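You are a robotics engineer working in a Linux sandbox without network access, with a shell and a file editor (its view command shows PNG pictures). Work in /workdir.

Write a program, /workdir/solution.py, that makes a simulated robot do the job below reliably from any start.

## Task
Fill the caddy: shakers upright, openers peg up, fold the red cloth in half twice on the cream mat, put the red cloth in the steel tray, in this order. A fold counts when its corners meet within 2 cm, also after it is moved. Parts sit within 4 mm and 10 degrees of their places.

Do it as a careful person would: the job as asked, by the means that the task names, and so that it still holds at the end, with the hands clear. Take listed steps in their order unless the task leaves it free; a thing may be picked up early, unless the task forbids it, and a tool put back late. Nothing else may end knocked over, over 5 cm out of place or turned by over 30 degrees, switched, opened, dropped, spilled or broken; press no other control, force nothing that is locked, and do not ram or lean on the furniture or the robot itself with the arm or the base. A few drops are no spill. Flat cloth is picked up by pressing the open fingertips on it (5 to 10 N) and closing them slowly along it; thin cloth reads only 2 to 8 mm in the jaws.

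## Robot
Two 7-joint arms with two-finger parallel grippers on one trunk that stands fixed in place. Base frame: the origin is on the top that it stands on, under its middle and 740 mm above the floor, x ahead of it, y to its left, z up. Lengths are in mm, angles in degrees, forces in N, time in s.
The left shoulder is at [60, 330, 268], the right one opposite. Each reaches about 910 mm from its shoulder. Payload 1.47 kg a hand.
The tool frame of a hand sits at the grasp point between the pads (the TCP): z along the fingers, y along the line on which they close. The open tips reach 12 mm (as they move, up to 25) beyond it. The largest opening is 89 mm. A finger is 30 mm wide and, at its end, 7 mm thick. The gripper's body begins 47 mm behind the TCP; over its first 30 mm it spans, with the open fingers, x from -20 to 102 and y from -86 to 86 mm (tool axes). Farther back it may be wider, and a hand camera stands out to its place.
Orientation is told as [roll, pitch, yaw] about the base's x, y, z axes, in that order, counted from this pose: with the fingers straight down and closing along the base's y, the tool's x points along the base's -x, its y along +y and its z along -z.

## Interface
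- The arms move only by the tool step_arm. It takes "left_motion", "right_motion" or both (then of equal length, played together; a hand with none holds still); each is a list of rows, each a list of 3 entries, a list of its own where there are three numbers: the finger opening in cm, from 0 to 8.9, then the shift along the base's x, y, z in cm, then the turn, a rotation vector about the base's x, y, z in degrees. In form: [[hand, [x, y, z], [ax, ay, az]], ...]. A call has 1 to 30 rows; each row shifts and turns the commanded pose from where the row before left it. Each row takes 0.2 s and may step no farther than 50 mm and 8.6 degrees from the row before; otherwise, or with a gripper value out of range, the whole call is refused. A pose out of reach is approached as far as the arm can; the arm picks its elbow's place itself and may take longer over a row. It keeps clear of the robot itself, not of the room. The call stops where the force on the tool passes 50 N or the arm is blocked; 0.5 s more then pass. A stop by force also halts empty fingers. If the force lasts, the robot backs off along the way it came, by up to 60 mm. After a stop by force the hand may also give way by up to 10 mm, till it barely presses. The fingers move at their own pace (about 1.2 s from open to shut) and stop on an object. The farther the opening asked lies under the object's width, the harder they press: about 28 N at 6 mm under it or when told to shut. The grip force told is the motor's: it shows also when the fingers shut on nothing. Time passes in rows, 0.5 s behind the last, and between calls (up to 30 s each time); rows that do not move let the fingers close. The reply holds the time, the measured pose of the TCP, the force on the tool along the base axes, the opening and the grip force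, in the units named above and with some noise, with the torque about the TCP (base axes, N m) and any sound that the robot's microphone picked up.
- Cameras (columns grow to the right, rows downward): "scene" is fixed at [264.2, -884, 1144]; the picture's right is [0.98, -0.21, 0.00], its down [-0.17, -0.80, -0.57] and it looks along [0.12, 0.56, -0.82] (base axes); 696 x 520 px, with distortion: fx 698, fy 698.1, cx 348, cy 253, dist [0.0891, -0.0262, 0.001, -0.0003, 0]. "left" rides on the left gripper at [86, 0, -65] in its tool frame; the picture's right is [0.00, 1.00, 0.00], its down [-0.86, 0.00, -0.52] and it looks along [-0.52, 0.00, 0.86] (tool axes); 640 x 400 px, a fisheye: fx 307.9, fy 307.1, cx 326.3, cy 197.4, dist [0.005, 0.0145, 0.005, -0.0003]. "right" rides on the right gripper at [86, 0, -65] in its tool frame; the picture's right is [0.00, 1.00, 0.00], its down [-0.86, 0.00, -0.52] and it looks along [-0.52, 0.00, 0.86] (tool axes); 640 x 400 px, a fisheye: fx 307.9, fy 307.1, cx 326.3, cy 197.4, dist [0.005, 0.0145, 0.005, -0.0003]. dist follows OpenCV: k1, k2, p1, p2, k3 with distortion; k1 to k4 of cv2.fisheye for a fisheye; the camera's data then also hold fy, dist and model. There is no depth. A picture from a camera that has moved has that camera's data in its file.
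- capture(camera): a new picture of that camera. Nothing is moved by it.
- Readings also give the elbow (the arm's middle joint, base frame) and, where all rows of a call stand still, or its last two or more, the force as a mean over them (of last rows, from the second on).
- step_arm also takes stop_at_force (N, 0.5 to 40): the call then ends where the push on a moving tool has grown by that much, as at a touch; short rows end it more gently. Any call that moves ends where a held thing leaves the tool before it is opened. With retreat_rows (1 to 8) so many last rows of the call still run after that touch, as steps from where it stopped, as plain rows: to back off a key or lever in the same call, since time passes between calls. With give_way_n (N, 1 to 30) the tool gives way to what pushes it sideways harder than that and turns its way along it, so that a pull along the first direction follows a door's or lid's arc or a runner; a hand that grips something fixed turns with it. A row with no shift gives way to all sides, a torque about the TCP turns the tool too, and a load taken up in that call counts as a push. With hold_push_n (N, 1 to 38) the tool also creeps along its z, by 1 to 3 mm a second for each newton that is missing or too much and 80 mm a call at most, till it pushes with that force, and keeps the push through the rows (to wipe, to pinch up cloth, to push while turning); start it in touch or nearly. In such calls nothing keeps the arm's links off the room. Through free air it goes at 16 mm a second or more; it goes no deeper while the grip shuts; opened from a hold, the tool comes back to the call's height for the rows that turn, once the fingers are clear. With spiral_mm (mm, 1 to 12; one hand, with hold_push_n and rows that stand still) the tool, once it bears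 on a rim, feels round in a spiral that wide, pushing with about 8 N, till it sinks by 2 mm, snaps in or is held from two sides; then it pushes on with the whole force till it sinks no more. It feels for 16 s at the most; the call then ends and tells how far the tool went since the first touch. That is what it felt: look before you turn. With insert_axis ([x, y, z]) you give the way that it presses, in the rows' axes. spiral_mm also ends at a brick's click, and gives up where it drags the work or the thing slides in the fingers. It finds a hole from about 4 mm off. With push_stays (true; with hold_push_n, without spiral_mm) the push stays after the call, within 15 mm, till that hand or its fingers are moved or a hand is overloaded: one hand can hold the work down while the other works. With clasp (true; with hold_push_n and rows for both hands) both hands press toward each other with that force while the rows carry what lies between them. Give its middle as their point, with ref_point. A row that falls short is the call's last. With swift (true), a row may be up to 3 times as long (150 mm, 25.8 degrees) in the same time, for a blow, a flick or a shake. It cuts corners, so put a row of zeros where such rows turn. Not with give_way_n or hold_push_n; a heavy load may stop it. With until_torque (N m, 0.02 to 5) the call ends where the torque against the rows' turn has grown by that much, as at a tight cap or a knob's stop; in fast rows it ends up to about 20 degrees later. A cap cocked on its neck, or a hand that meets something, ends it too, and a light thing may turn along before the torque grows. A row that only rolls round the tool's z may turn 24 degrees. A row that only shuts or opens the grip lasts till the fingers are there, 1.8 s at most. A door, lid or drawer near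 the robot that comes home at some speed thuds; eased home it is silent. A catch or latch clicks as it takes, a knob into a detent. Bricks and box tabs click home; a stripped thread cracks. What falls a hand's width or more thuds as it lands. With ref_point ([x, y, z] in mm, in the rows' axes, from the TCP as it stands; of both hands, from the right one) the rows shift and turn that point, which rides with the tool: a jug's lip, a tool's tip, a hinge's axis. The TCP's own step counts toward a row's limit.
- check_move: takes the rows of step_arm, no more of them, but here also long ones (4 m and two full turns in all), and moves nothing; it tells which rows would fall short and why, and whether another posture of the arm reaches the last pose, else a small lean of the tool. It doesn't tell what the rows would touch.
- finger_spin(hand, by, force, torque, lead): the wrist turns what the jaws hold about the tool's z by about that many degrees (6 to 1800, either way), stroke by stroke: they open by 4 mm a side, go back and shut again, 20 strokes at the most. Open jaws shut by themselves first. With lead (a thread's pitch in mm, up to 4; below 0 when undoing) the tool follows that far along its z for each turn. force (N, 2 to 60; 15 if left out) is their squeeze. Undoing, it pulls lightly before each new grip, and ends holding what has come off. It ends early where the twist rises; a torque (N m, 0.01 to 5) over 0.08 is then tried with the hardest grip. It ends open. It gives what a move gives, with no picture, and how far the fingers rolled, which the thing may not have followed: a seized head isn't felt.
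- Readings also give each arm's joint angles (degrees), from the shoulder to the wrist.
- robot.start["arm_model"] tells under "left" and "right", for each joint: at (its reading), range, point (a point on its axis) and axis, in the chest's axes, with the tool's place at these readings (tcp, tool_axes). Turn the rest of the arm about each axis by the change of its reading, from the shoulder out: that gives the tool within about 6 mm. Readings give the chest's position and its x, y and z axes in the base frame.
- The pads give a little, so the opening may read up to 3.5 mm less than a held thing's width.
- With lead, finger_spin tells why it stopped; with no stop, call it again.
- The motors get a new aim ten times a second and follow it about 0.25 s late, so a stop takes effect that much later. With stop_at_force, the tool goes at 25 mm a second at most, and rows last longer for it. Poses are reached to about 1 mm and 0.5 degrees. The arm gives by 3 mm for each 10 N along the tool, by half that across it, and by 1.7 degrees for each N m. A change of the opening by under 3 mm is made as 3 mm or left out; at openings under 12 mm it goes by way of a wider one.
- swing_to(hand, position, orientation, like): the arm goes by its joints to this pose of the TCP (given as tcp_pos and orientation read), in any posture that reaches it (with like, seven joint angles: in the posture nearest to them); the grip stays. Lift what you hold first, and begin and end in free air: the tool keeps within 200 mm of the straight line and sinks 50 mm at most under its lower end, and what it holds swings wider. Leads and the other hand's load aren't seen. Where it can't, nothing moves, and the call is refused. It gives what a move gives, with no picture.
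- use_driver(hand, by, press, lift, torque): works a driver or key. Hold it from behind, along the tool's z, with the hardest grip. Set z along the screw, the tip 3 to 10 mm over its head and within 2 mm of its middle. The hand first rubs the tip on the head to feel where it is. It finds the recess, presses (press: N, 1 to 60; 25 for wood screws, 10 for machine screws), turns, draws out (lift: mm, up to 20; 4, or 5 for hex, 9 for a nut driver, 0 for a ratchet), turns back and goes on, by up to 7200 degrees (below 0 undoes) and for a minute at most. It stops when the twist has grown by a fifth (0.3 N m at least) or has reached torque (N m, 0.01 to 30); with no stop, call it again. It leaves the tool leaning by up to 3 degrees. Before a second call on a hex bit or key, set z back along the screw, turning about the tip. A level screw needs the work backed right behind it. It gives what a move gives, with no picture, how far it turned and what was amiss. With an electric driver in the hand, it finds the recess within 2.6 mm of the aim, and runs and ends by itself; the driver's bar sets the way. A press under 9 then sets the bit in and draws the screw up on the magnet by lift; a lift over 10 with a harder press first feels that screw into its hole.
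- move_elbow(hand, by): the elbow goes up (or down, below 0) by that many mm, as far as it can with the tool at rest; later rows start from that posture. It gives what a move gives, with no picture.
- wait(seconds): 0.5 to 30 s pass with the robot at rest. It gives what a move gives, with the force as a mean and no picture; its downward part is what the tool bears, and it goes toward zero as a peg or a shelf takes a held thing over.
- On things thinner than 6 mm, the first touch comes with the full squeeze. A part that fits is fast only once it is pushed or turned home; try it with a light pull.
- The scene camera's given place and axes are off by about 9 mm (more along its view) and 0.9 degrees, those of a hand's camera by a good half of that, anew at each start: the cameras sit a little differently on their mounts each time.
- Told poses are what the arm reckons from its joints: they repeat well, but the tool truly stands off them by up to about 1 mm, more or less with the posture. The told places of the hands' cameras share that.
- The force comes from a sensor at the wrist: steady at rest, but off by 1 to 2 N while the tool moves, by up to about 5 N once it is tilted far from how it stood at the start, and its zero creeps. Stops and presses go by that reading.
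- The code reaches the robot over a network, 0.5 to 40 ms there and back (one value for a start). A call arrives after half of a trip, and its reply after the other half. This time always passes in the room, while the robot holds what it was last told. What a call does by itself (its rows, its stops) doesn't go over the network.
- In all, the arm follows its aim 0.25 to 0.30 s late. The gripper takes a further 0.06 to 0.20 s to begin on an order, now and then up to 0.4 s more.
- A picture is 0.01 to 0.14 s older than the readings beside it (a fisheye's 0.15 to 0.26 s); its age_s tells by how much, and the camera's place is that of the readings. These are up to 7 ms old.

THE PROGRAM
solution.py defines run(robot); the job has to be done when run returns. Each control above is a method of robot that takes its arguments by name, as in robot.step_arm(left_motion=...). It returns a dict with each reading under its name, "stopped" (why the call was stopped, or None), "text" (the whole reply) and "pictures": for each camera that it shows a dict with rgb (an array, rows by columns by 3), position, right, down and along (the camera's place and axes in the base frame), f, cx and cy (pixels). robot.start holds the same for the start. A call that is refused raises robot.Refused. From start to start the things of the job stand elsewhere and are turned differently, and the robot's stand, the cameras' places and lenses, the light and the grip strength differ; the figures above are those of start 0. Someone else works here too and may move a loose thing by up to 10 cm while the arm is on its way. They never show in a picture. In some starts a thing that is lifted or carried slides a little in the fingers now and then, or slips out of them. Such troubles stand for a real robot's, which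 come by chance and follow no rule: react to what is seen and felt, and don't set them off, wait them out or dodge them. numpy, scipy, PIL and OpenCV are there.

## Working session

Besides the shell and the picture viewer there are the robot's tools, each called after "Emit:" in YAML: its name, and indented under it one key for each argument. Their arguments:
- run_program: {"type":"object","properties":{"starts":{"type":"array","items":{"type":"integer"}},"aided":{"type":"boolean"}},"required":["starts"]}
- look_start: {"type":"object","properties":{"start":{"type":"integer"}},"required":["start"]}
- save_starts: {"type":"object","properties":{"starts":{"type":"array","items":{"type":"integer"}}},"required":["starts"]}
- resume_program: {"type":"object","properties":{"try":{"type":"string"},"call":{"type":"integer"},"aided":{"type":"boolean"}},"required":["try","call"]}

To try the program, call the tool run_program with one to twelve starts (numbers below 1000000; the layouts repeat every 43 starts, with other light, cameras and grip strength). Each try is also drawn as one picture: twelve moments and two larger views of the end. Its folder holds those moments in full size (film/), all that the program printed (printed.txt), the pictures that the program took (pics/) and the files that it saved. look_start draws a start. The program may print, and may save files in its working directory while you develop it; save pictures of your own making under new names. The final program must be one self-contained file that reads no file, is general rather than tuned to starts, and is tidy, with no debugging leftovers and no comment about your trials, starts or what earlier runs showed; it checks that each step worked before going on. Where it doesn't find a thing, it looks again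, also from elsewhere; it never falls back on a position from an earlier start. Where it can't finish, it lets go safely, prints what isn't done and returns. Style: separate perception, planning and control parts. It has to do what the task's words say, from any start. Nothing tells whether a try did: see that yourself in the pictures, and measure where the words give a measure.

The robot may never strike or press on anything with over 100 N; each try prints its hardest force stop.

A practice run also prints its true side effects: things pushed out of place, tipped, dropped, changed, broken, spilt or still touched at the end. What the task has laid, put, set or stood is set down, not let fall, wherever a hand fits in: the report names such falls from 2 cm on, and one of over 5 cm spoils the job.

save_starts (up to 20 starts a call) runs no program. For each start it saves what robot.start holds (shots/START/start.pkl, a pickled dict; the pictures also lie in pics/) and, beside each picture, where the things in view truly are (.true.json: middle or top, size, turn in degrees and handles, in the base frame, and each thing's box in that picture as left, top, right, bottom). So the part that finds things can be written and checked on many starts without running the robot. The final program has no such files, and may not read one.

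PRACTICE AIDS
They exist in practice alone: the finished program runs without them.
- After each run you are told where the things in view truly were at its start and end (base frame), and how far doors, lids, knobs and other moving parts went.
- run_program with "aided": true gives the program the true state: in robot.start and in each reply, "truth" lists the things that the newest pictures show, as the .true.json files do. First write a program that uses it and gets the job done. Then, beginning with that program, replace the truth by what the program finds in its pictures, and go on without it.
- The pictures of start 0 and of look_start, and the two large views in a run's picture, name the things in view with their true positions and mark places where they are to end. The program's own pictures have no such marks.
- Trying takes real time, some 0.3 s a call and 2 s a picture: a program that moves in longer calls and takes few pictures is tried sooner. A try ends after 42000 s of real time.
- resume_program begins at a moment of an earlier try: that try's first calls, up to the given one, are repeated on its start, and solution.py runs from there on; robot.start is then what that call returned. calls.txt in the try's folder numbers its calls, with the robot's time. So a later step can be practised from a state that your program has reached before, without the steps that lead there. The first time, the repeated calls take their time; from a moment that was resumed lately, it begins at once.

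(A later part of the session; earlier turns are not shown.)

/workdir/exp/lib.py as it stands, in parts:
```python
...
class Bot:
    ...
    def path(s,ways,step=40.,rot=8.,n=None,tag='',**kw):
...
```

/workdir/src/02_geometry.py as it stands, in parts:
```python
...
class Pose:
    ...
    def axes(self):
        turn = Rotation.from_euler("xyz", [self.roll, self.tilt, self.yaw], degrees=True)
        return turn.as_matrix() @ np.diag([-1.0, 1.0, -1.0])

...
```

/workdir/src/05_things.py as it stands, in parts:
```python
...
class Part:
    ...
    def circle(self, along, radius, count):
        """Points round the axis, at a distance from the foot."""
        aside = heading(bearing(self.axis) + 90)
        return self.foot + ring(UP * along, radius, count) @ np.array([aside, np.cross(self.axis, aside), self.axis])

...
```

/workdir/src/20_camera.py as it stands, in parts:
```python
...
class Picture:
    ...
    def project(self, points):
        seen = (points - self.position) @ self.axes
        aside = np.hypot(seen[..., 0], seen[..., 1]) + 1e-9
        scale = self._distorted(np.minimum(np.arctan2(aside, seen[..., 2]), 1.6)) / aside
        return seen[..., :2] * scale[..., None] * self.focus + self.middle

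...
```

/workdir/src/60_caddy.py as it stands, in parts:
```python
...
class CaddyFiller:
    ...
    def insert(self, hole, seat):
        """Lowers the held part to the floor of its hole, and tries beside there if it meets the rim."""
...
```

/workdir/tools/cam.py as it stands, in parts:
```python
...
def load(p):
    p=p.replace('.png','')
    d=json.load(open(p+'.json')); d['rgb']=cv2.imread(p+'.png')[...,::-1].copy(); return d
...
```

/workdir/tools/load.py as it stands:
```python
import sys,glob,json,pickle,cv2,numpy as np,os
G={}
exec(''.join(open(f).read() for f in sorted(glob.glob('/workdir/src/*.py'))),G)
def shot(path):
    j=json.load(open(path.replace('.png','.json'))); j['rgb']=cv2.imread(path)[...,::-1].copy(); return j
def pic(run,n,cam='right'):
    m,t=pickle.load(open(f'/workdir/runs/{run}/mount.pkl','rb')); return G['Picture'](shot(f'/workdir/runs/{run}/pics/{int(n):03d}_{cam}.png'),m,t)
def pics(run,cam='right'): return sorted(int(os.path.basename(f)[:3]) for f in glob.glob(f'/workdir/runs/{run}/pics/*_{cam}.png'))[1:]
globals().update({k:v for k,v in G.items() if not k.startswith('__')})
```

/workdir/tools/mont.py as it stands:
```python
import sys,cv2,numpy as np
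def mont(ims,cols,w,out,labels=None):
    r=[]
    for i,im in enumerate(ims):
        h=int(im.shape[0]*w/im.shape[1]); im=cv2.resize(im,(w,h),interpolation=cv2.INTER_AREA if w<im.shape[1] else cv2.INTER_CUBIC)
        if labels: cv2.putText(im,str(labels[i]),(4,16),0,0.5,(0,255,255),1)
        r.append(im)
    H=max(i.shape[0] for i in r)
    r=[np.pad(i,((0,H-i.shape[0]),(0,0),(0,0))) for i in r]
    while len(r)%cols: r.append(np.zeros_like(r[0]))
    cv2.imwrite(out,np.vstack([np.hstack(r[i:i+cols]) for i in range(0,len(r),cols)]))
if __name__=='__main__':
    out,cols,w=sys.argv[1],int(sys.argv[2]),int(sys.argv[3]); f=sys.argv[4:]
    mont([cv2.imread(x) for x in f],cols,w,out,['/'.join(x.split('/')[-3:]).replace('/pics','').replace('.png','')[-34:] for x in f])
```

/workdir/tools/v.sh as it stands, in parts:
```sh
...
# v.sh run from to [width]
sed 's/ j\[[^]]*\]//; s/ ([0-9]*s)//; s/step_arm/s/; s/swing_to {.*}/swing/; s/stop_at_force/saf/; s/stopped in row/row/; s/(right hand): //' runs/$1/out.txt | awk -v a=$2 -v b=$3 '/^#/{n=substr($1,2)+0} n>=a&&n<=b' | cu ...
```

```bash
cd /workdir; for s in 0 1 3 8 11 15 16 30 31 32 33 37; do echo "== $s $(python3 -c "
import pickle;D=pickle.load(open('runs/020_start$s/stages.pkl','rb'));print(D['v']['f2'],[ (round(S['c'][1,1]),round(S['c'][2,1])) for S in D['S'] if S['tag']=='pre'],[(round(S['p']),S['w'][0],S['z'][1:3].tolist()) for S in D['S'] if 'p' in S])")"; grep "hold_push" runs/020_start$s/out.txt | sed -n '2,4p' | sed 's/ j\[[^]]*\]//g; s/.*} r//; s/ ([0-9]*s)//' | cut -c1-120; done
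```

```text
== 0 {'roll': 4, 'F': 6, 'as': (20, 26, 32)} [(-150, -152), (-156, -155), (-156, -154)] [(16, 2.1, [7.0, 5.0]), (19, 2.1, [7.0, 5.0]), (30, 2.1, [29.0, 27.0])]
 p[508.9, -108.6, 34.0] o[4.6, -0.3, -2.4] F[0.5, -2.7, 9.8] w6.8 g21.9
 p[512.1, -105.3, 31.0] o[4.0, -0.2, -1.2] F[0.0, -1.7, 7.1] w3.2 g8.5
 p[512.2, -99.7, 32.4] o[4.1, -0.4, -1.9] F[-0.4, -1.1, 9.4] w5.1 g14.2
== 1 {'roll': 4, 'F': 6, 'as': (32, 32, 26)} [(-148, -150), (-142, -143), (-139, -139)] [(18, 2.7, [44.0, 43.0]), (24, 2.3, [23.0, 21.0]), (18, 2.7, [9.0, 5.0])]
 p[508.5, -117.4, 29.0] o[3.0, 0.5, -1.9] F[-8.5, -34.6, 4.1] w33.6 g24.7
 p[511.4, -86.3, 31.1] o[4.4, 0.0, -1.4] F[-1.2, -0.8, 5.7] w2.7 g24.8
 p[515.0, -89.1, 31.3] o[4.3, -0.2, -1.3] F[-0.5, -1.8, 5.9] w3.1 g9.6
== 3 {'roll': 2, 'F': 6, 'as': (20, 26, 32), 'rad': 0.9} [(-149, -151), (-154, -154), (-154, -153)] [(15, 2.0, [7.0, 5.0]), (17, 2.4, [7.0, 5.0]), (31, 2.0, [23.0, 5.0])]
 p[513.3, -104.6, 35.5] o[2.6, -0.6, -1.7] F[1.9, 0.8, 10.2] w2.8 g12.4
 p[511.1, -103.7, 30.6] o[2.2, -0.2, -1.3] F[-0.1, -1.9, 6.4] w3.6 g7.9
 p[510.6, -95.7, 34.2] o[2.5, -0.6, -1.6] F[-2.1, -1.3, 10.8] w3.6 g27.9
== 8 {'roll': 6, 'F': 6, 'as': (20, 26, 32)} [(-149, -152), (-156, -157), (-156, -157)] [(16, 2.0, [15.0, 5.0]), (18, 2.9, [12.0, 9.0]), (30, 2.3, [32.0, 27.0])]
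 p[510.8, -109.7, 33.9] o[5.9, -0.1, -1.9] F[0.5, -2.2, 9.4] w7.2 g21.0
 p[511.9, -106.6, 32.2] o[5.9, -0.3, -1.1] F[0.3, -1.8, 7.3] w2.9 g10.3
 p[513.3, -122.2, 29.5] o[5.3, -0.2, -1.9] F[-3.8, -31.5, 3.8] w24.8 g24.4
== 11 {'roll': 4, 'F': 12, 'as': (20, 26, 32), 'ir': 85} [(-147, -150), (-151, -151), (-149, -147)] [(14, 1.9, [9.0, 5.0]), (15, 1.9, [13.0, 5.0]), (23, 1.9, [11.0, 5.0])]
 p[508.8, -101.7, 31.2] o[4.2, -0.5, 0.3] F[0.4, -2.7, 12.2] w8.5 g22.7
 p[512.6, -97.2, 30.4] o[4.2, -0.1, 0.8] F[-0.6, -3.0, 11.0] w3.7 g18.8
 p[509.7, -88.2, 30.0] o[4.2, -0.2, 0.5] F[-1.2, -2.2, 12.1] w2.2 g7.5
== 15 {'roll': 4, 'F': 3, 'as': (20, 32, 26), 'ir': 85} [(-150, -153), (-156, -156), (-166, -164)] [(15, 2.0, [36.0, 5.0]), (33, 2.7, [15.0, 12.0]), (18, 3.1, [24.0, 23.0])]
 p[511.0, -104.5, 35.3] o[4.2, -0.8, 1.2] F[0.9, -1.3, 10.3] w4.7 g21.6
 p[509.3, -95.1, 31.2] o[4.0, 0.0, 2.0] F[0.5, -0.4, 3.9] w2.7 g8.2
 p[519.0, -108.3, 31.7] o[4.2, -0.3, 3.5] F[0.0, -0.6, 3.4] w3.1 g8.4
== 16 {'roll': 6, 'F': 12, 'as': (26, 20, 26), 'rad': 0.9} [(-150, -152), (-151, -152), (-156, -158)] [(19, 2.9, [5.0, 5.0]), (17, 2.9, [21.0, 5.0]), (29, 2.9, [27.0, 15.0])]
 p[509.3, -120.9, 29.4] o[5.1, -0.1, -1.3] F[-6.7, -31.2, 9.6] w28.1 g25.5
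 p[517.8, -104.9, 30.9] o[6.0, 0.1, 0.3] F[0.0, 0.1, 3.8] w2.9 g19.4
 p[523.0, -122.5, 27.4] o[4.5, 0.1, -0.2] F[-6.8, -28.2, 13.0] w27.5 g22.9
== 30 {'roll': 4, 'F': 6, 'side': 1.6, 'as': (26, 32, 26)} [(-149, -152), (-140, -137), (-132, -127)] [(15, 2.0, [7.0, 5.0]), (26, 3.6, [23.0, 17.0]), (27, 2.0, [7.0, 5.0])]
 p[510.7, -92.2, 35.1] o[4.4, -0.4, -2.2] F[0.2, -2.2, 10.6] w3.6 g24.0
 p[514.2, -69.5, 29.8] o[3.9, -0.2, -0.6] F[0.1, -1.0, 5.6] w3.6 g5.3
 p[514.8, -70.6, 30.4] o[4.3, 0.0, -1.6] F[0.1, -1.9, 5.7] w4.3 g6.3
== 31 {'roll': 6, 'F': 6, 'side': 1.6, 'as': (20, 32, 20), 'ir': 100} [(-150, -152), (-149, -151), (-160, -162)] [(16, 1.9, [26.0, 24.0]), (43, 0.0, [25.0, 5.0])]
 p[520.0, -100.7, 34.5] o[6.0, -0.5, -1.1] F[0.1, -0.9, 9.3] w3.8 g26.4
 p[518.8, -115.6, 27.9] o[3.3, 0.5, -0.9] F[-7.7, -44.3, 2.4] w37.1 g26.3
== 32 {'roll': 8, 'F': 6, 'as': (32, 26, 20), 'ir': 85} [(-149, -152), (-145, -148), (-142, -145)] [(19, 2.8, [40.0, 36.0]), (15, 2.3, [32.0, 27.0]), (17, 2.8, [5.0, 5.0])]
 p[503.2, -122.8, 29.1] o[6.8, 0.0, -1.4] F[-5.5, -39.1, 0.9] w25.5 g28.5
 p[504.7, -95.6, 33.1] o[8.4, -0.4, -0.4] F[0.1, -2.1, 8.4] w6.4 g18.4
 p[505.7, -97.7, 33.1] o[8.4, -0.3, -0.4] F[0.8, 0.7, 6.9] w2.8 g28.3
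== 33 {'roll': 4, 'F': 6, 'as': (23, 29, 23), 'ir': 75} [(-151, -155), (-153, -154), (-153, -150)] [(15, 2.0, [10.0, 5.0]), (20, 2.0, [20.0, 5.0]), (20, 2.4, [22.0, 5.0])]
 p[496.7, -104.4, 31.9] o[4.3, -0.4, -0.8] F[-1.3, -2.0, 10.7] w6.0 g22.6
 p[499.2, -98.5, 29.0] o[4.2, -0.1, 0.0] F[-0.3, -1.3, 4.7] w4.0 g6.3
 p[499.7, -102.6, 28.7] o[4.3, -0.5, -0.2] F[0.0, -1.6, 5.3] w4.0 g7.7
== 37 {'roll': 6, 'F': 6, 'as': (29, 23, 36)} [(-148, -151), (-136, -139), (-138, -141)] [(7, 0.0, [8.0, 5.0]), (16, 2.8, [24.0, 16.0]), (27, 3.2, [33.0, 24.0])]
 p[514.2, -120.2, 30.8] o[4.4, 0.7, -2.2] F[-6.6, -34.6, 5.4] w18.4 g26.2
 p[514.7, -89.4, 34.7] o[6.1, -0.4, -0.6] F[-0.5, -2.7, 11.1] w6.4 g22.4
 p[515.6, -78.3, 31.9] o[6.0, -0.3, -0.2] F[0.8, -1.4, 6.2] w4.8 g8.9
```

```bash
cd /workdir; cat src/20_camera.py; sed -n '/def cloth_mask/,$p' src/25_find.py
```

```text
# ---------------------------------------------------------------- perception: pictures

# log(R/G) and log(B/G) of each surface less those of the table, and how widely each varies.
COLOURS = {
    "table": ((0.00, 0.00), (0.05, 0.05)),
    "cream": ((0.24, 0.03), (0.05, 0.04)),
    "steel": ((0.22, 0.13), (0.05, 0.04)),
    "wood": ((0.47, -0.16), (0.06, 0.07)),
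    "orange": ((0.55, -0.48), (0.08, 0.12)),
    "spice": ((0.92, -0.18), (0.16, 0.08)),
    "mint": ((-0.32, -0.50), (0.12, 0.16)),
    "cloth": ((0.90, 0.06), (0.28, 0.05)),
}


def log_colours(rgb):
    """Per pixel: log(R/G), log(B/G) and log(G)."""
    red, green, blue = cv2.split(np.log(cv2.GaussianBlur(rgb.astype(np.float32), (0, 0), 0.9) + 6))
    return np.dstack([red - green, blue - green, green])


def table_colour(shots):
    """The table's colour in this light: the median of the greenish pixels."""
    pixels = np.concatenate([log_colours(shot["rgb"]).reshape(-1, 3) for shot in shots])
    greenish = (pixels[:, 0] < -0.1) & (pixels[:, 1] < 0.05) & (pixels[:, 2] > 3.5)
    if greenish.mean() < 0.02:
        raise Failure("the table is not in view")
    return np.median(pixels[greenish], axis=0)


class Picture:
    """A fisheye picture with its camera. `mount` corrects the told place of the camera:
    a shift in mm and a turn in degrees, both in the camera's axes."""

    def __init__(self, shot, mount, table):
        self.shot = shot
        self.table = table
        told = np.array([shot["right"], shot["down"], shot["along"]], float).T
        self.position = np.array(shot["position"], float) + told @ mount[:3]
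        self.axes = told @ Rotation.from_rotvec(mount[3:], degrees=True).as_matrix()
        self.focus = np.array([shot["f"], shot["fy"]])
        self.middle = np.array([shot["cx"], shot["cy"]])

    @cached_property
    def brightness(self):
        grey = self.shot["rgb"].astype(np.float32).mean(axis=2)
        return np.log(cv2.GaussianBlur(grey, (0, 0), 0.7) + 6)

    @cached_property
    def shares(self):
        """For each surface, how surely each pixel shows it; NaN on the black fingers."""
        seen = log_colours(self.shot["rgb"]) - self.table
        odds = {name: (1 + (((seen[..., :2] - mean) / spread) ** 2).sum(axis=2) / 4) ** -4
                for name, (mean, spread) in COLOURS.items()}
        total = sum(odds.values()) + 0.002
        black = (seen[..., 2] < -0.9) & (np.hypot(seen[..., 0] - 0.22, seen[..., 1] - 0.13) < 0.25)
        total[ndimage.binary_dilation(ndimage.binary_opening(black, iterations=4), iterations=3)] = np.nan
        return {name: value / total for name, value in odds.items()}

    def _distorted(self, angle):
        return angle * np.polyval([*self.shot["dist"][::-1], 1.0], angle ** 2)

    def project(self, points):
        seen = (points - self.position) @ self.axes
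        aside = np.hypot(seen[..., 0], seen[..., 1]) + 1e-9
        scale = self._distorted(np.minimum(np.arctan2(aside, seen[..., 2]), 1.6)) / aside
        return seen[..., :2] * scale[..., None] * self.focus + self.middle

    def on_plane(self, pixels, z):
        """Where the rays through the pixels meet the level plane at height z."""
        flat = (pixels - self.middle) / self.focus
        radius = np.linalg.norm(flat, axis=-1, keepdims=True) + 1e-9
        angles = np.linspace(0.0, 1.6, 800)
        angle = np.interp(radius, self._distorted(angles), angles)
        rays = np.concatenate([flat / radius * np.sin(angle), np.cos(angle)], -1) @ self.axes.T
        return self.position + rays * (z - self.position[2]) / np.minimum(rays[..., 2:], -1e-3)

    def sample(self, layer, points):
        """The values of a per-pixel layer where the points appear; NaN outside the picture."""
        pixels = self.project(points)
        return ndimage.map_coordinates(layer, [pixels[..., 1], pixels[..., 0]], order=1, cval=np.nan)

    def share(self, colours, points):
        return self.sample(sum(self.shares[colour] for colour in set(colours)), points)


def mean_share(pictures, colours, points):
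    """How surely the points have one of the colours, over the pictures that show them."""
    shares = np.array([picture.share(colours, points) for picture in pictures])
    return (np.nansum(shares, axis=0) / np.maximum(np.isfinite(shares).sum(axis=0), 1)).astype(np.float32)


class Grid:
    """A level raster of points round a middle; its columns run along `angle`."""

    def __init__(self, middle, size, pitch, angle=0.0):
        self.steps = np.array([heading(angle), heading(angle + 90)]) * pitch
        self.shape = np.round(np.array(size) / pitch).astype(int) | 1
        self.origin = middle - (self.shape - 1) / 2 @ self.steps
        self.pitch = pitch
        self.points = self.place(np.stack(np.meshgrid(*map(np.arange, self.shape)), -1))

    def place(self, cells):
        """The points at (column, row) cells."""
        return self.origin + np.asarray(cells) @ self.steps


def peak(scores):
    """The (column, row) of the highest score, to a fraction of a cell, and that score."""
    row, column = np.unravel_index(np.argmax(scores), scores.shape)
    cell = []
    for line, i in ((scores[row], column), (scores[:, column], row)):
        bend = line[i - 1] - 2 * line[i] + line[i + 1] if 0 < i < len(line) - 1 else 0.0
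        cell.append(i + (line[i - 1] - line[i + 1]) / (2 * bend) if bend < 0 else i)
    return np.array(cell, float), float(scores[row, column])


def correlate(view, kernel):
    return cv2.filter2D(view, -1, kernel.astype(np.float32), borderType=cv2.BORDER_CONSTANT)


def kernel_axes(reach, pitch, angle):
    """Coordinates along and across a direction for the cells of a square kernel."""
    steps = np.arange(-int(reach / pitch), int(reach / pitch) + 1) * pitch
    x, y = np.meshgrid(steps, steps)
    cos, sin, _ = heading(angle)
    return x * cos + y * sin, y * cos - x * sin


def contrast_kernel(inside, margin, pitch):
    """Weights for: the mean within a shape less the mean in a band round it."""
    band = ~inside & (ndimage.distance_transform_edt(~inside) * pitch <= margin)
    return inside / inside.sum() - band / band.sum()


def calibrate_mount(shots, table, cloth_middle):
    """The camera's mount error: the one that makes the cloth's checks agree in all pictures."""
    grid = Grid(level(cloth_middle, CLOTH_TOP), (500, 500), 1.0)
    mount, half = np.zeros(6), 20
    for reach in (18, 5):
        pictures = [Picture(shot, mount, table) for shot in shots]
        views = [np.nan_to_num(p.sample(p.brightness, grid.points)).astype(np.float32) for p in pictures]
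        clear = [ndimage.minimum_filter(cloth_mask([p], grid), 35) for p in pictures]
        best = int(np.argmax([mask.sum() for mask in clear]))
        far = half + reach
        inner = np.pad(clear[best][far + 1:-far - 1, far + 1:-far - 1], far + 1).astype(np.uint8)
        marks = cv2.goodFeaturesToTrack(cv2.GaussianBlur(views[best], (0, 0), 2), 80, 0.1, 30,
                                        mask=inner, blockSize=21)
        if marks is None or len(marks) < 15:
            raise Failure("too little of the cloth's pattern is in view")
        pixels = np.full((len(shots), len(marks), 2), np.nan)
        for j, (x, y) in enumerate(marks[:, 0].astype(int)):
            patch = views[best][y - half:y + half + 1, x - half:x + half + 1]
            for i, picture in enumerate(pictures):
                window = views[i][y - far:y + far + 1, x - far:x + far + 1]
                cell, score = peak(cv2.matchTemplate(window, patch, cv2.TM_CCOEFF_NORMED))
                if clear[i][y, x] and score > 0.8:
                    pixels[i, j] = picture.project(grid.place(cell - reach + (x, y)))

        def disagreement(trial):
            places = np.array([Picture(shot, trial, table).on_plane(seen, CLOTH_TOP)
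                               for shot, seen in zip(shots, pixels)])
            scatter = np.nan_to_num(places - np.nanmean(places, axis=0))
            return np.r_[scatter.ravel(), trial / [10, 10, 10, 1, 1, 1]]

        mount = least_squares(disagreement, mount, loss="soft_l1", f_scale=0.5).x
    return mount
def cloth_mask(pictures, grid):
    """The cells of a grid that the cloth covers, its white stripes included."""
    red = (mean_share(pictures, ["cloth"], grid.points) > 0.5).astype(np.uint8)
    red = cv2.morphologyEx(red, cv2.MORPH_OPEN, np.ones((int(4 / grid.pitch) | 1,) * 2, np.uint8))
    bridge = cv2.getStructuringElement(cv2.MORPH_ELLIPSE, (int(30 / grid.pitch) | 1,) * 2)
    labels, count = ndimage.label(cv2.morphologyEx(red, cv2.MORPH_CLOSE, bridge))
    if not count:
        return np.zeros_like(red, bool)
    return ndimage.binary_fill_holes(labels == 1 + np.argmax(np.bincount(labels.ravel())[1:]))


def find_wall(pictures, mat):
    """The table's end behind the mat, where the wall stands; its angle points into the wall."""
    ahead = Placed(level(mat.middle, 0), mat.angle)
    distances = np.arange(MAT_SIZE[0] / 2 + 20, 900, 4.0)
    lanes = ahead.at(*np.meshgrid(distances, np.linspace(-100, 100, 9)))
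    green = np.median(mean_share(pictures, ["table"], lanes), axis=0) > 0.4
    return Placed(ahead.at(distances[np.argmax(np.cumsum(green - 0.5))]), mat.angle)


def find_cloth(pictures, middle, z):
    """The cloth near a place, or None if the pictures do not show all of its corners."""
    grid = Grid(level(middle, z), (640, 640), 1.0)
    points = grid.points[cloth_mask(pictures, grid)]
    if len(points) < 5000:
        return None
    centre, _, angle = cv2.minAreaRect(points[:, :2].astype(np.float32))
    local = Placed(level(centre, z), angle).local(points)
    corners = np.array([points[np.argsort(local @ sign)[-12:]].mean(axis=0)
                        for sign in ((-1, -1), (1, -1), (1, 1), (-1, 1))])
    round_corners = np.concatenate([ring(corner, 10.0, 8) for corner in corners])
    return Cloth(corners, points) if (mean_share(pictures, COLOURS, round_corners) > 0).all() else None
```

```bash
cd /workdir; cat src/50_scout.py; sed -n '1,/def find_parts/p' src/25_find.py | head -130; cat dev/r3.py dev/r1.py; python3 tools/st.py 017 f2 | cut -c1-170
```

```text
# ---------------------------------------------------------------- control: looking

PARK = Pose(np.array([280.0, 290.0, 330.0]), 300.0)          # of the left hand
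# The place of the right hand's camera and the hand's yaw for the first views of the table.
OVERVIEWS = (((350.0, -250.0, 420.0), 180.0), ((300.0, -250.0, 400.0), 90.0))
# What it looks at when these do not show everything.
SEARCH_TARGETS = ((450, -330, 0), (200, -230, 0), (300, -480, 0), (420, -30, 0), (200, 50, 0), (550, -180, 0))


class Scout:
    """Looks with the right hand's camera and keeps `room` up to date."""

    def __init__(self, rig):
        self.rig = rig
        self.arm = rig.arms["right"]
        self.room = Room()
        self.mount = np.zeros(6)
        self.table = None

    def shoot(self):
        return self.rig.robot.capture(camera="right")["pictures"]["right"]

    def look(self):
        return Picture(self.shoot(), self.mount, self.table)

    def look_at(self, target, distance, yaws=range(0, 360, 15), aims=(0, 15)):
        """A picture of the target from the best pose that the hand can get to."""
        start, joints = self.rig.pose("right"), self.rig.joints("right")
        for pose, posture in plan_looks(self.arm, self.room, target, distance, yaws, aims)[:12]:
            if plan_travel(self.arm, self.room, start, joints, pose, self.rig.opening["right"]) is not None:
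                self.rig.travel("right", self.room, pose, posture)
                return self.look()
        raise Failure("there is no place to look from")

    def park_left(self):
        start = self.rig.pose("left")
        raised = start.at_height(max(start.point[2], PARK.point[2]))
        self.rig.move({"left": [raised, replace(raised, point=PARK.point, yaw=raised.yaw + 60)]})
        self.rig.swing("left", PARK, self.rig.arms["left"].postures([PARK])[0][0])

    def unwind(self):
        """Turns the right hand away from the end of its wrist's range."""
        start = self.rig.pose("right")
        turn = self.arm.sense * np.clip(self.rig.joints("right")[6], -80, 80)
        self.rig.move({"right": [replace(start, yaw=start.yaw + turn)]})

    def overviews(self):
        shots = []
        for place, yaw in OVERVIEWS:
            pose = Pose(np.zeros(3), yaw, CAMERA_LEAN).carrying(CAMERA, np.array(place))
            (posture,), _ = self.arm.postures([pose])
            self.rig.travel("right", self.room, self.arm.wound(pose, posture), posture)
            shots.append(self.shoot())
        return shots

    def search(self, pictures, find, what):
        """What find(pictures) gives, with pictures from elsewhere added until it gives something."""
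        for target in SEARCH_TARGETS:
            if (found := find(pictures)) is not None:
                return found
            try:
                pictures.append(self.look_at(np.array(target, float), 380.0))
            except Failure as failure:
                print(f"A look was left out: {failure}")
        if (found := find(pictures)) is None:
            raise Failure(f"{what} was not found")
        return found

    def survey(self):
        """Finds the mat, calibrates the camera on the cloth and then finds everything else."""
        self.park_left()
        self.unwind()
        shots = self.overviews()
        self.table = table_colour(shots)
        pictures = [Picture(shot, self.mount, self.table) for shot in shots]
        self.find_surroundings(pictures)
        middle = self.room.mat.middle
        azimuth = bearing(middle - self.arm.shoulder)
        for distance, turn in ((240.0, 60), (380.0, 150), (240.0, 240)):
            pictures.append(self.look_at(middle, distance, yaws=azimuth + turn + np.array([0, -15, 15, -30, 30])))
        self.mount = calibrate_mount([picture.shot for picture in pictures[-3:]], self.table, middle)
        pictures = [Picture(picture.shot, self.mount, self.table) for picture in pictures]
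        self.find_surroundings(pictures)
        self.find_parts(pictures)

    def find_surroundings(self, pictures):
        room = self.room
        room.mat = self.search(pictures, lambda seen: find_sheet(seen, ["cream", "cloth"], MAT_SIZE, MAT_TOP), "the mat")
        room.wall = find_wall(pictures, room.mat)
        room.tray = self.search(pictures, lambda seen: find_sheet(seen, ["steel"], TRAY_SIZE, TRAY_RIM - 2), "the tray")

    def find_parts(self, pictures):
        """Finds the caddy and the parts that are not in it yet."""
        room = self.room
        room.caddy = self.search(pictures, lambda seen: find_caddy(seen, room.filled), "the caddy")
        wanted = [kind for hole, (kind, _, _) in enumerate(HOLES) if hole not in room.filled]
        loose = []
        for kind in dict.fromkeys(wanted):
            def enough(seen):
                parts = find_parts(seen, kind, room.floor)
                return parts[:wanted.count(kind)] if len(parts) >= wanted.count(kind) else None

            loose += self.search(pictures, enough, f"the {kind.name}")
        room.loose = tuple(loose)

    def check_caddy(self):
        """Looks into the caddy and notes which of its holes are filled."""
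        room = self.room
        picture = self.look_at(room.caddy.middle, 270.0, yaws=room.caddy.angle + np.arange(0, 360, 30))
        fitted, share = fit_caddy([picture], room.caddy, room.filled)
        guesses = [fitted] if share > 0.6 else [room.caddy, fitted, find_caddy([picture], room.filled) or fitted]
        room.caddy = max(guesses, key=lambda caddy: len(filled_holes(picture, caddy)))
        room.filled = filled_holes(picture, room.caddy)
        print("  check", round(share, 2), sorted(room.filled))
        return picture

    def find_parts_anew(self):
        """Looks for the caddy and the parts again, first where the hand is."""
        pictures = []
        try:
            pictures.append(self.look_at(level(self.rig.pose("right").point, 0), 300.0))
        except Failure as failure:
            print(f"A look was left out: {failure}")
        pictures += [Picture(shot, self.mount, self.table) for shot in self.overviews()]
        self.room.caddy = self.search(pictures, lambda seen: find_caddy(seen, self.room.filled), "the caddy")
        self.find_parts([*pictures, self.check_caddy()])


# ---------------------------------------------------------------- perception: things

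WORK_MIDDLE = np.array([400.0, -150.0, 0.0])
WORK_SIZE = (1100.0, 1150.0)
PARTS_MIDDLE = np.array([410.0, -280.0, 0.0])
PARTS_SIZE = (760.0, 760.0)


def find_box(pictures, colours, size, z, margin):
    """The best place for a box of these colours and height z, and how well it fits (up to 1)."""
    grid = Grid(level(WORK_MIDDLE, z), WORK_SIZE, min(size[1] / 22, 5.0))
    view = np.minimum(*(mean_share(pictures, colours, grid.points - UP * drop) for drop in (0, z)))
    found = []
    for angle in range(-90, 90, 3):
        along, across = kernel_axes(np.hypot(*size) / 2 + margin, grid.pitch, angle)
        inside = (abs(along) <= size[0] / 2) & (abs(across) <= size[1] / 2)
        cell, score = peak(correlate(view, contrast_kernel(inside, margin, grid.pitch)))
        found.append((score, Placed(grid.place(cell), angle)))
    score, box = max(found, key=lambda item: item[0])
    return box, score


def box_outline(size, spacing=5.0):
    """Points round a rectangle and the outward normals there, in the rectangle's own axes."""
    points, normals = [], []
    for normal in np.array([[1, 0], [-1, 0], [0, 1], [0, -1]]):
        side = abs(normal[::-1]) @ size / 2 - 4
        for offset in np.linspace(-side, side, int(2 * side / spacing)):
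            points.append(normal * size / 2 + offset * normal[::-1])
            normals.append(normal)
    return np.array(points), np.array(normals, float)


def fit_edges(pictures, guess, points, normals, step_across, reaches):
    """Lays a level outline on the edges in the pictures; also tells the share that fits.

    step_across(picture, profiles) gives a value along each outward profile; an edge is
    where that value falls most steeply.
    """
    thing = guess
    for reach in reaches:
        offsets = np.linspace(-reach - 1, reach + 1, int(8 * (reach + 1)) + 1)
        outward = Placed(np.zeros(3), thing.angle).at(*normals.T)
        profiles = thing.at(*points.T)[:, None] + offsets[:, None] * outward[:, None]
        edges, index, shown = [], [], 0
        for picture in pictures:
            values = step_across(picture, profiles)
            in_view = np.isfinite(values).all(axis=1)
            falls = np.nan_to_num(values[:, :-8] - values[:, 8:])
            steepest = falls.argmax(axis=1)
            sure = in_view & (falls.max(axis=1) > 0.06) & (steepest > 0) & (steepest < falls.shape[1] - 1)
            edges.append(profiles[sure, steepest[sure] + 4])
            index.append(np.flatnonzero(sure))
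            shown += in_view.sum()
        edges, index = np.concatenate(edges), np.concatenate(index)
        if len(index) < 30:
            return guess, 0.0

        def placed(x):
            return Placed(level(x, guess.middle[2]), x[2])

        def misses(x):
            return ((placed(x).local(edges) - points[index]) * normals[index]).sum(axis=1)

        fit = least_squares(misses, [*thing.middle[:2], thing.angle], loss="cauchy", f_scale=reach / 5)
        thing = placed(fit.x)
    return thing, float((abs(fit.fun) < reaches[-1] / 2).sum() / shown)


def find_sheet(pictures, colours, size, z):
    """The mat or the tray, with its angle pointing away from the robot; or None."""
    box, score = find_box(pictures, colours, size, z, 20.0)
    if score < 0.45:
        return None
    box = replace(box, angle=box.angle if heading(box.angle) @ box.middle > 0 else box.angle + 180)
    return fit_edges(pictures, box, *box_outline(np.array(size)),
                     lambda picture, profiles: -picture.share(["table"], profiles), (10.0, 5.0))[0]


def hidden(eye, points, parts):
    """Which of the points lie behind the pieces of the parts that rise over the caddy, seen from `eye`."""
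    rays = unit(points - eye)
    mask = np.zeros(points.shape[:-1], bool)
    for part in parts:
        for along in np.linspace(max(CADDY_TOP - part.foot[2], 0), part.kind.length, 6):
            middle = part.foot + part.axis * along - eye
            mask |= np.linalg.norm(np.cross(rays, middle), axis=-1) < part.kind.radius + 2
    return mask


def fit_caddy(pictures, guess, filled=(), held=()):
    """The caddy, laid on the rims of its empty holes and on its outline, and the share that fits."""
    parts = [*held, *(seated(guess, hole) for hole in filled)]
    points, normals = [], []
    for hole, (_, along, radius) in enumerate(HOLES):
        if hole not in filled:
            round_about = ring(np.zeros(3), 1.0, int(20 + 2 * radius))[:, :2]
            points.append(round_about * radius + (along, 0))
            normals.append(-round_about)
    border, outward = box_outline(np.array(CADDY_SIZE), 4.0)
    rims = np.arange(sum(map(len, points)) + len(border)) < sum(map(len, points))

    def step_across(picture, profiles):
        bright = picture.sample(picture.brightness, profiles)
        side_seen = ((picture.position - profiles[:, 0]) * (profiles[:, -1] - profiles[:, 0])).sum(axis=1) > 0
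        wood = picture.share(["wood"], profiles)
        values = np.where((rims | side_seen)[:, None], bright, wood)
        return np.where(hidden(picture.position, profiles, parts) | np.isnan(wood), np.nan, values)

    return fit_edges(pictures, guess, np.concatenate([*points, border]), np.concatenate([*normals, outward]),
                     step_across, (6.0, 3.0, 1.5))


def find_caddy(pictures, filled=(), held=()):
    """The caddy, or None. Its holes tell which way round it stands."""
    box, score = find_box(pictures, ["wood"], CADDY_SIZE, CADDY_TOP, 12.0)
    if score < 0.25:
        return None
    fits = [fit_caddy(pictures, replace(box, angle=box.angle + turn), filled, held) for turn in (0, 180)]
    return max(fits, key=lambda fit: fit[1])[0]


def shaker_scores(pictures, kind, grid):
    """How much each place of the grid looks like an upright shaker of this kind (up to 1)."""
    cap = grid.points + UP * kind.length
    along, across = kernel_axes(kind.radius + 12, grid.pitch, 0)
    kernel = contrast_kernel(np.hypot(along, across) <= kind.radius, 9.0, grid.pitch)
    scores = correlate(mean_share(pictures, ["steel"], cap), kernel)


def cloth_truth(room):
    t=[t for t in SPY.truth if t['name']=='red cloth']
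    if not t: return None
    o=np.array(t[0]['own_corners'],float); o=np.c_[o[:,:2],np.zeros(4)]
    return room.mat.local(o), t[0]
class DevFolder(ClothFolder):
    def measure(self,near,folds):
        super().measure(near,folds); c,t=cloth_truth(self.room); self.stage=getattr(self,'stage',-1)+1
        print('  TRUE',self.stage,c.round(1).tolist(),'top',t['top_z'],'centre',self.room.mat.local(np.array(t['centre'])).round(0) if 'centre' in t else '')
        pickle.dump(dict(v=VARIANT,c=c,seen=self.room.mat.local(self.cloth.corners),t=t,mat=(self.room.mat.middle,self.room.mat.angle),tray=self.room.mat.local(self.room.tray.middle)),open(f'stage{self.stage}.pkl','wb'))
    def probe(self,strokes):
        rows={}
        for side,k in strokes.items():
            way=[self.rig.pose(side),k.pinch.at_height(CLOTH_HOVER),k.pinch,*k.carry,*k.leave]
            rows[side+'_motion']=[self.rig._row(side,a,b) for a,b in zip(way,way[1:])]
        r=self.rig.robot._r.check_move(**rows); print('  CHECK',r['text'][:300].replace('\n',' / '),[k for k in r if k not in('text',)][:8])
def run(robot):
    global FOLDS,HAUL,VARIANT
    VARIANT=v=VAR[tuple(robot.start['left_tcp_pos'])]; print(v)
    FOLDS=(replace(FOLDS[0],**v.get('f1',{})),replace(FOLDS[1],**v.get('f2',{}))); HAUL=replace(HAUL,**v.get('h',{}))
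    rig = Rig(robot); scout = Scout(rig)
    scout.find_parts=lambda pictures: setattr(scout.room,'caddy',find_caddy(pictures))
    scout.survey()
    pickle.dump((scout.mount, scout.table), open('mount.pkl','wb'))
    f=DevFolder(rig,scout); f.measure(level(scout.room.mat.middle,0),0); f.fold(0); f.fold(1); f.haul()
    print('Done', rig.state['time'])


def run(robot):
    rig = Rig(robot); scout = Scout(rig)
    scout.survey()
    print(scout.room, scout.mount.round(2))
    pickle.dump((scout.mount, scout.table), open('mount.pkl','wb'))
    CaddyFiller(rig, scout).fill()
    print('Done caddy', rig.state['time'])
017:0 ir95 / w[4.0, 24.9] |f2 *30/30* 0[-10 1] 1[-6 29] 2[-5 22] z[7 5 8 5] w3.6
017:1 ir95 ay-4 / twist20 w[2.7, 24.4] |f2 *34/35* 0[-9 3] 1[-7 -22] 2[-4 -31] z[7 8 11 5] w3.6
017:3 ir75 / a40 w[2.8, 24.8] |f2 *27/31* 0[-9 4] 1[7 16] 2[9 -11] z[7 7 23 5] w2.4
017:8 ir75 ay-4 F9 / a54 w[26.4, 24.8] |f2 *72/94* 0[-8 7] 1[16 -61] 2[17 -39] z[3 63 50 1] w0.0
017:11 ir55 / twist0 w[3.3, 24.8] |f2 *33/36* 0[-10 4] 1[-7 3] 2[10 -22] z[6 8 22 5] w0.0
017:15 ir115 ay-3 / w[2.3, 25.0] |f2 *146/146* 0[-8 2] 1[83 -112] 2[37 -91] z[7 8 7 5] w4.7
017:16 ir60 both1 il10 tilt9 / w[3.2, 6.4] |f2 *36/40* 0[-11 4] 1[-5 -3] 2[-2 -31] z[6 12 24 5] w4.3
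017:30 a71 rel62.0 both1 / w[4.0, 5.2] |f2 *112/113* 0[-8 8] 1[-11 18] 2[-12 -94] z[6 6 20 5] w2.9
017:31 a71 rel62.0 ir70 / w[12.2, 25.0] |f2 *291/291* 0[-9 3] 1[4 24] 2[25 -266] z[6 6 19 5] w2.9
017:32 a71 rel75.0 ir20 / w[4.8, 24.8] |f2 *59/59* 0[-9 3] 1[-13 -29] 2[-5 -56] z[7 18 12 5] w3.2
017:33 a62 rel62.0 both1 F9 / w[4.0, 3.6] |f2 *73/73* 0[-9 2] 1[7 24] 2[13 -49] z[7 16 13 5] w1.2
017:37 ir30 rel40.0 / w[6.0, 24.8] |f2 *13/17* 0[-8 5] 1[0 3] 2[-2 -6] z[7 8 19 5] w2.1
```

```bash
cd /workdir; ls -d runs/*/mount.pkl | cut -d/ -f2 | tr '\n' ' '; echo; for r in runs/013_start* runs/014_start*; do [ -f $r/stage0.pkl ] && python3 -c "
import pickle,numpy as np,sys
r='$r'
for k in (0,1):
    try: D=pickle.load(open(r+f'/stage{k}.pkl','rb'))
    except: continue
    c=D['c']; s=D['seen']
    if k==0: print(r[5:],k,[ (s[np.argmin(np.linalg.norm(s-p,axis=1))]-p).round().astype(int).tolist() for p in c],end=' | ')
    else: print([ (s[np.argmin(np.linalg.norm(s-p,axis=1))]-p).round().astype(int).tolist() for p in (c[0],np.array([c[1,0],c[2,1]]))],end='')
print()
"; done
```

```text
012_start10 012_start20 012_start22 012_start23 012_start29 012_start30 012_start31 012_start34 012_start4 012_start41 012_start5 013_start0 013_start1 013_start12 013_start13 013_start14 013_start2 013_start22 013_start23 013_start4 013_start5 013_start7 013_start9 019_start100 019_start108 019_start109 019_start115 019_start120 019_start86 019_start88 019_start90 019_start91 019_start93 019_start95 019_start99 
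013_start0 0 [[0, -1], [1, -1], [0, 1], [-3, 1]] | [[-25, -28], [5, 0]]
013_start1 0 [[5, -4], [3, -1], [0, -2], [0, -4]] | [[5, -5], [3, -1]]
013_start12 0 [[6, -7], [0, 1], [-2, -1], [-2, -1]] | [[2, -1], [0, 3]]
013_start13 0 [[0, -1], [2, 1], [0, 4], [-1, 1]] | 
013_start14 0 [[1, 0], [-1, 2], [-2, 1], [-1, 1]] | [[-9, -12], [7, 2]]
013_start2 0 [[-2, -2], [-1, -2], [-6, 1], [-6, 1]] | [[-28, -26], [3, 0]]
013_start22 0 [[3, 1], [4, 0], [3, 1], [2, -1]] | [[4, 0], [5, 2]]
013_start23 0 [[-1, -8], [3, 2], [0, 10], [-5, 5]] | 
013_start4 0 [[3, 0], [2, 0], [-3, -1], [1, -3]] | [[-23, -27], [4, 2]]
013_start5 0 [[4, 0], [2, 2], [-1, 1], [1, 0]] | [[5, -1], [4, 3]]
013_start7 0 [[1, -2], [0, 0], [-1, 0], [2, 0]] | [[-24, -27], [3, 2]]
013_start9 0 [[10, 7], [8, 6], [3, -10], [10, -12]] | [[13, -6], [7, 1]]
```

```bash
cd /workdir; for s in 9 23 12 2; do grep -n "capture\|cloth\|TRUE" runs/013_start$s/out.txt | head -9 | tail -4 | cut -c1-200; python3 -c "
import pickle;print(pickle.load(open('runs/013_start$s/mount.pkl','rb'))[0].round(2))"; done; cat > /tmp/a.py <<'E'
import sys; sys.path.insert(0,'/workdir/tools')
from load import *
from mont import mont
ims=[]
for s in (9,23,12,2):
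    run=f'013_start{s}'; n=pics(run); D=pickle.load(open(f'/workdir/runs/{run}/stage0.pkl','rb')); o=np.array(D['t']['own_corners'],float)
    log=[l for l in open(f'/workdir/runs/{run}/out.txt')]; k=sum('capture' in l for l in log[:[i for i,l in enumerate(log) if 'TRUE 0' in l][0]])
    for i in (k-2,k-1):
        p=pic(run,n[i]); im=p.shot['rgb'][...,::-1].copy()
        for q in p.project(o): cv2.circle(im,tuple(int(round(x)) for x in q),3,(255,0,0),1)
        ims.append(im); print(run,n[i],p.position.round(),p.axes[:,2].round(2))
mont(ims,4,480,'/workdir/view/a.png')
E
python3 /tmp/a.py
```

```text
21:#20 capture right
23:#22 capture right
24:  cloth [[-199.3, -129.9], [177.8, -147.1], [182.2, 131.8], [-200.3, 153.8]] [383.2 283.6]
25:  TRUE 0 [[-210.4, 146.8], [-207.5, -135.5], [174.8, -137.5], [172.6, 144.1]] top 7.0 centre [-13.   1.]
[-1.49  3.75 -7.89  0.23  0.01  2.36]
22:#21 capture right
24:#23 capture right
25:  cloth [[-172.0, -145.4], [206.6, -140.6], [201.7, 136.2], [-178.0, 127.4]] [379.8 276.9]
26:  TRUE 0 [[-176.9, 135.6], [-175.4, -147.3], [207.1, -150.9], [206.4, 131.3]] top 7.0 centre [ 20. -11.]
[ 2.26 -2.36 -6.58 -0.33  0.18 -0.38]
21:#20 capture right
23:#22 capture right
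24:  cloth [[-208.4, -141.8], [172.4, -145.0], [169.4, 136.7], [-205.6, 132.6]] [380.7 281.7]
25:  TRUE 0 [[-212.0, 139.4], [-208.0, -142.7], [174.5, -144.2], [171.2, 137.2]] top 7.0 centre [-14.  -6.]
[-1.93  2.22  4.99 -0.14  0.   -0.07]
20:#19 capture right
22:#21 capture right
23:  cloth [[195.1, -140.3], [202.1, 141.5], [-177.5, 152.9], [-181.6, -129.5]] [379.8 282.5]
24:  TRUE 0 [[-175.2, 154.7], [-180.7, -127.3], [201.1, -141.7], [207.7, 140.2]] top 7.0 centre [17.  3.]
[-1.14  5.64 -2.36  0.37  0.4  -0.75]
013_start9 27 [286. -32. 459.] [ 0.12 -0.23 -0.97]
013_start9 29 [ 450. -329.  388.] [-0.26  0.   -0.97]
013_start23 27 [280.  46. 455.] [ 0.14 -0.23 -0.96]
013_start23 30 [ 456. -331.  385.] [-0.27 -0.   -0.96]
013_start12 27 [280. -36. 446.] [ 0.13 -0.23 -0.96]
013_start12 29 [ 446. -329.  376.] [-0.26  0.   -0.97]
013_start2 25 [425. -26. 455.] [-0.05 -0.25 -0.97]
013_start2 27 [ 446. -330.  383.] [-0.26 -0.   -0.97]
```

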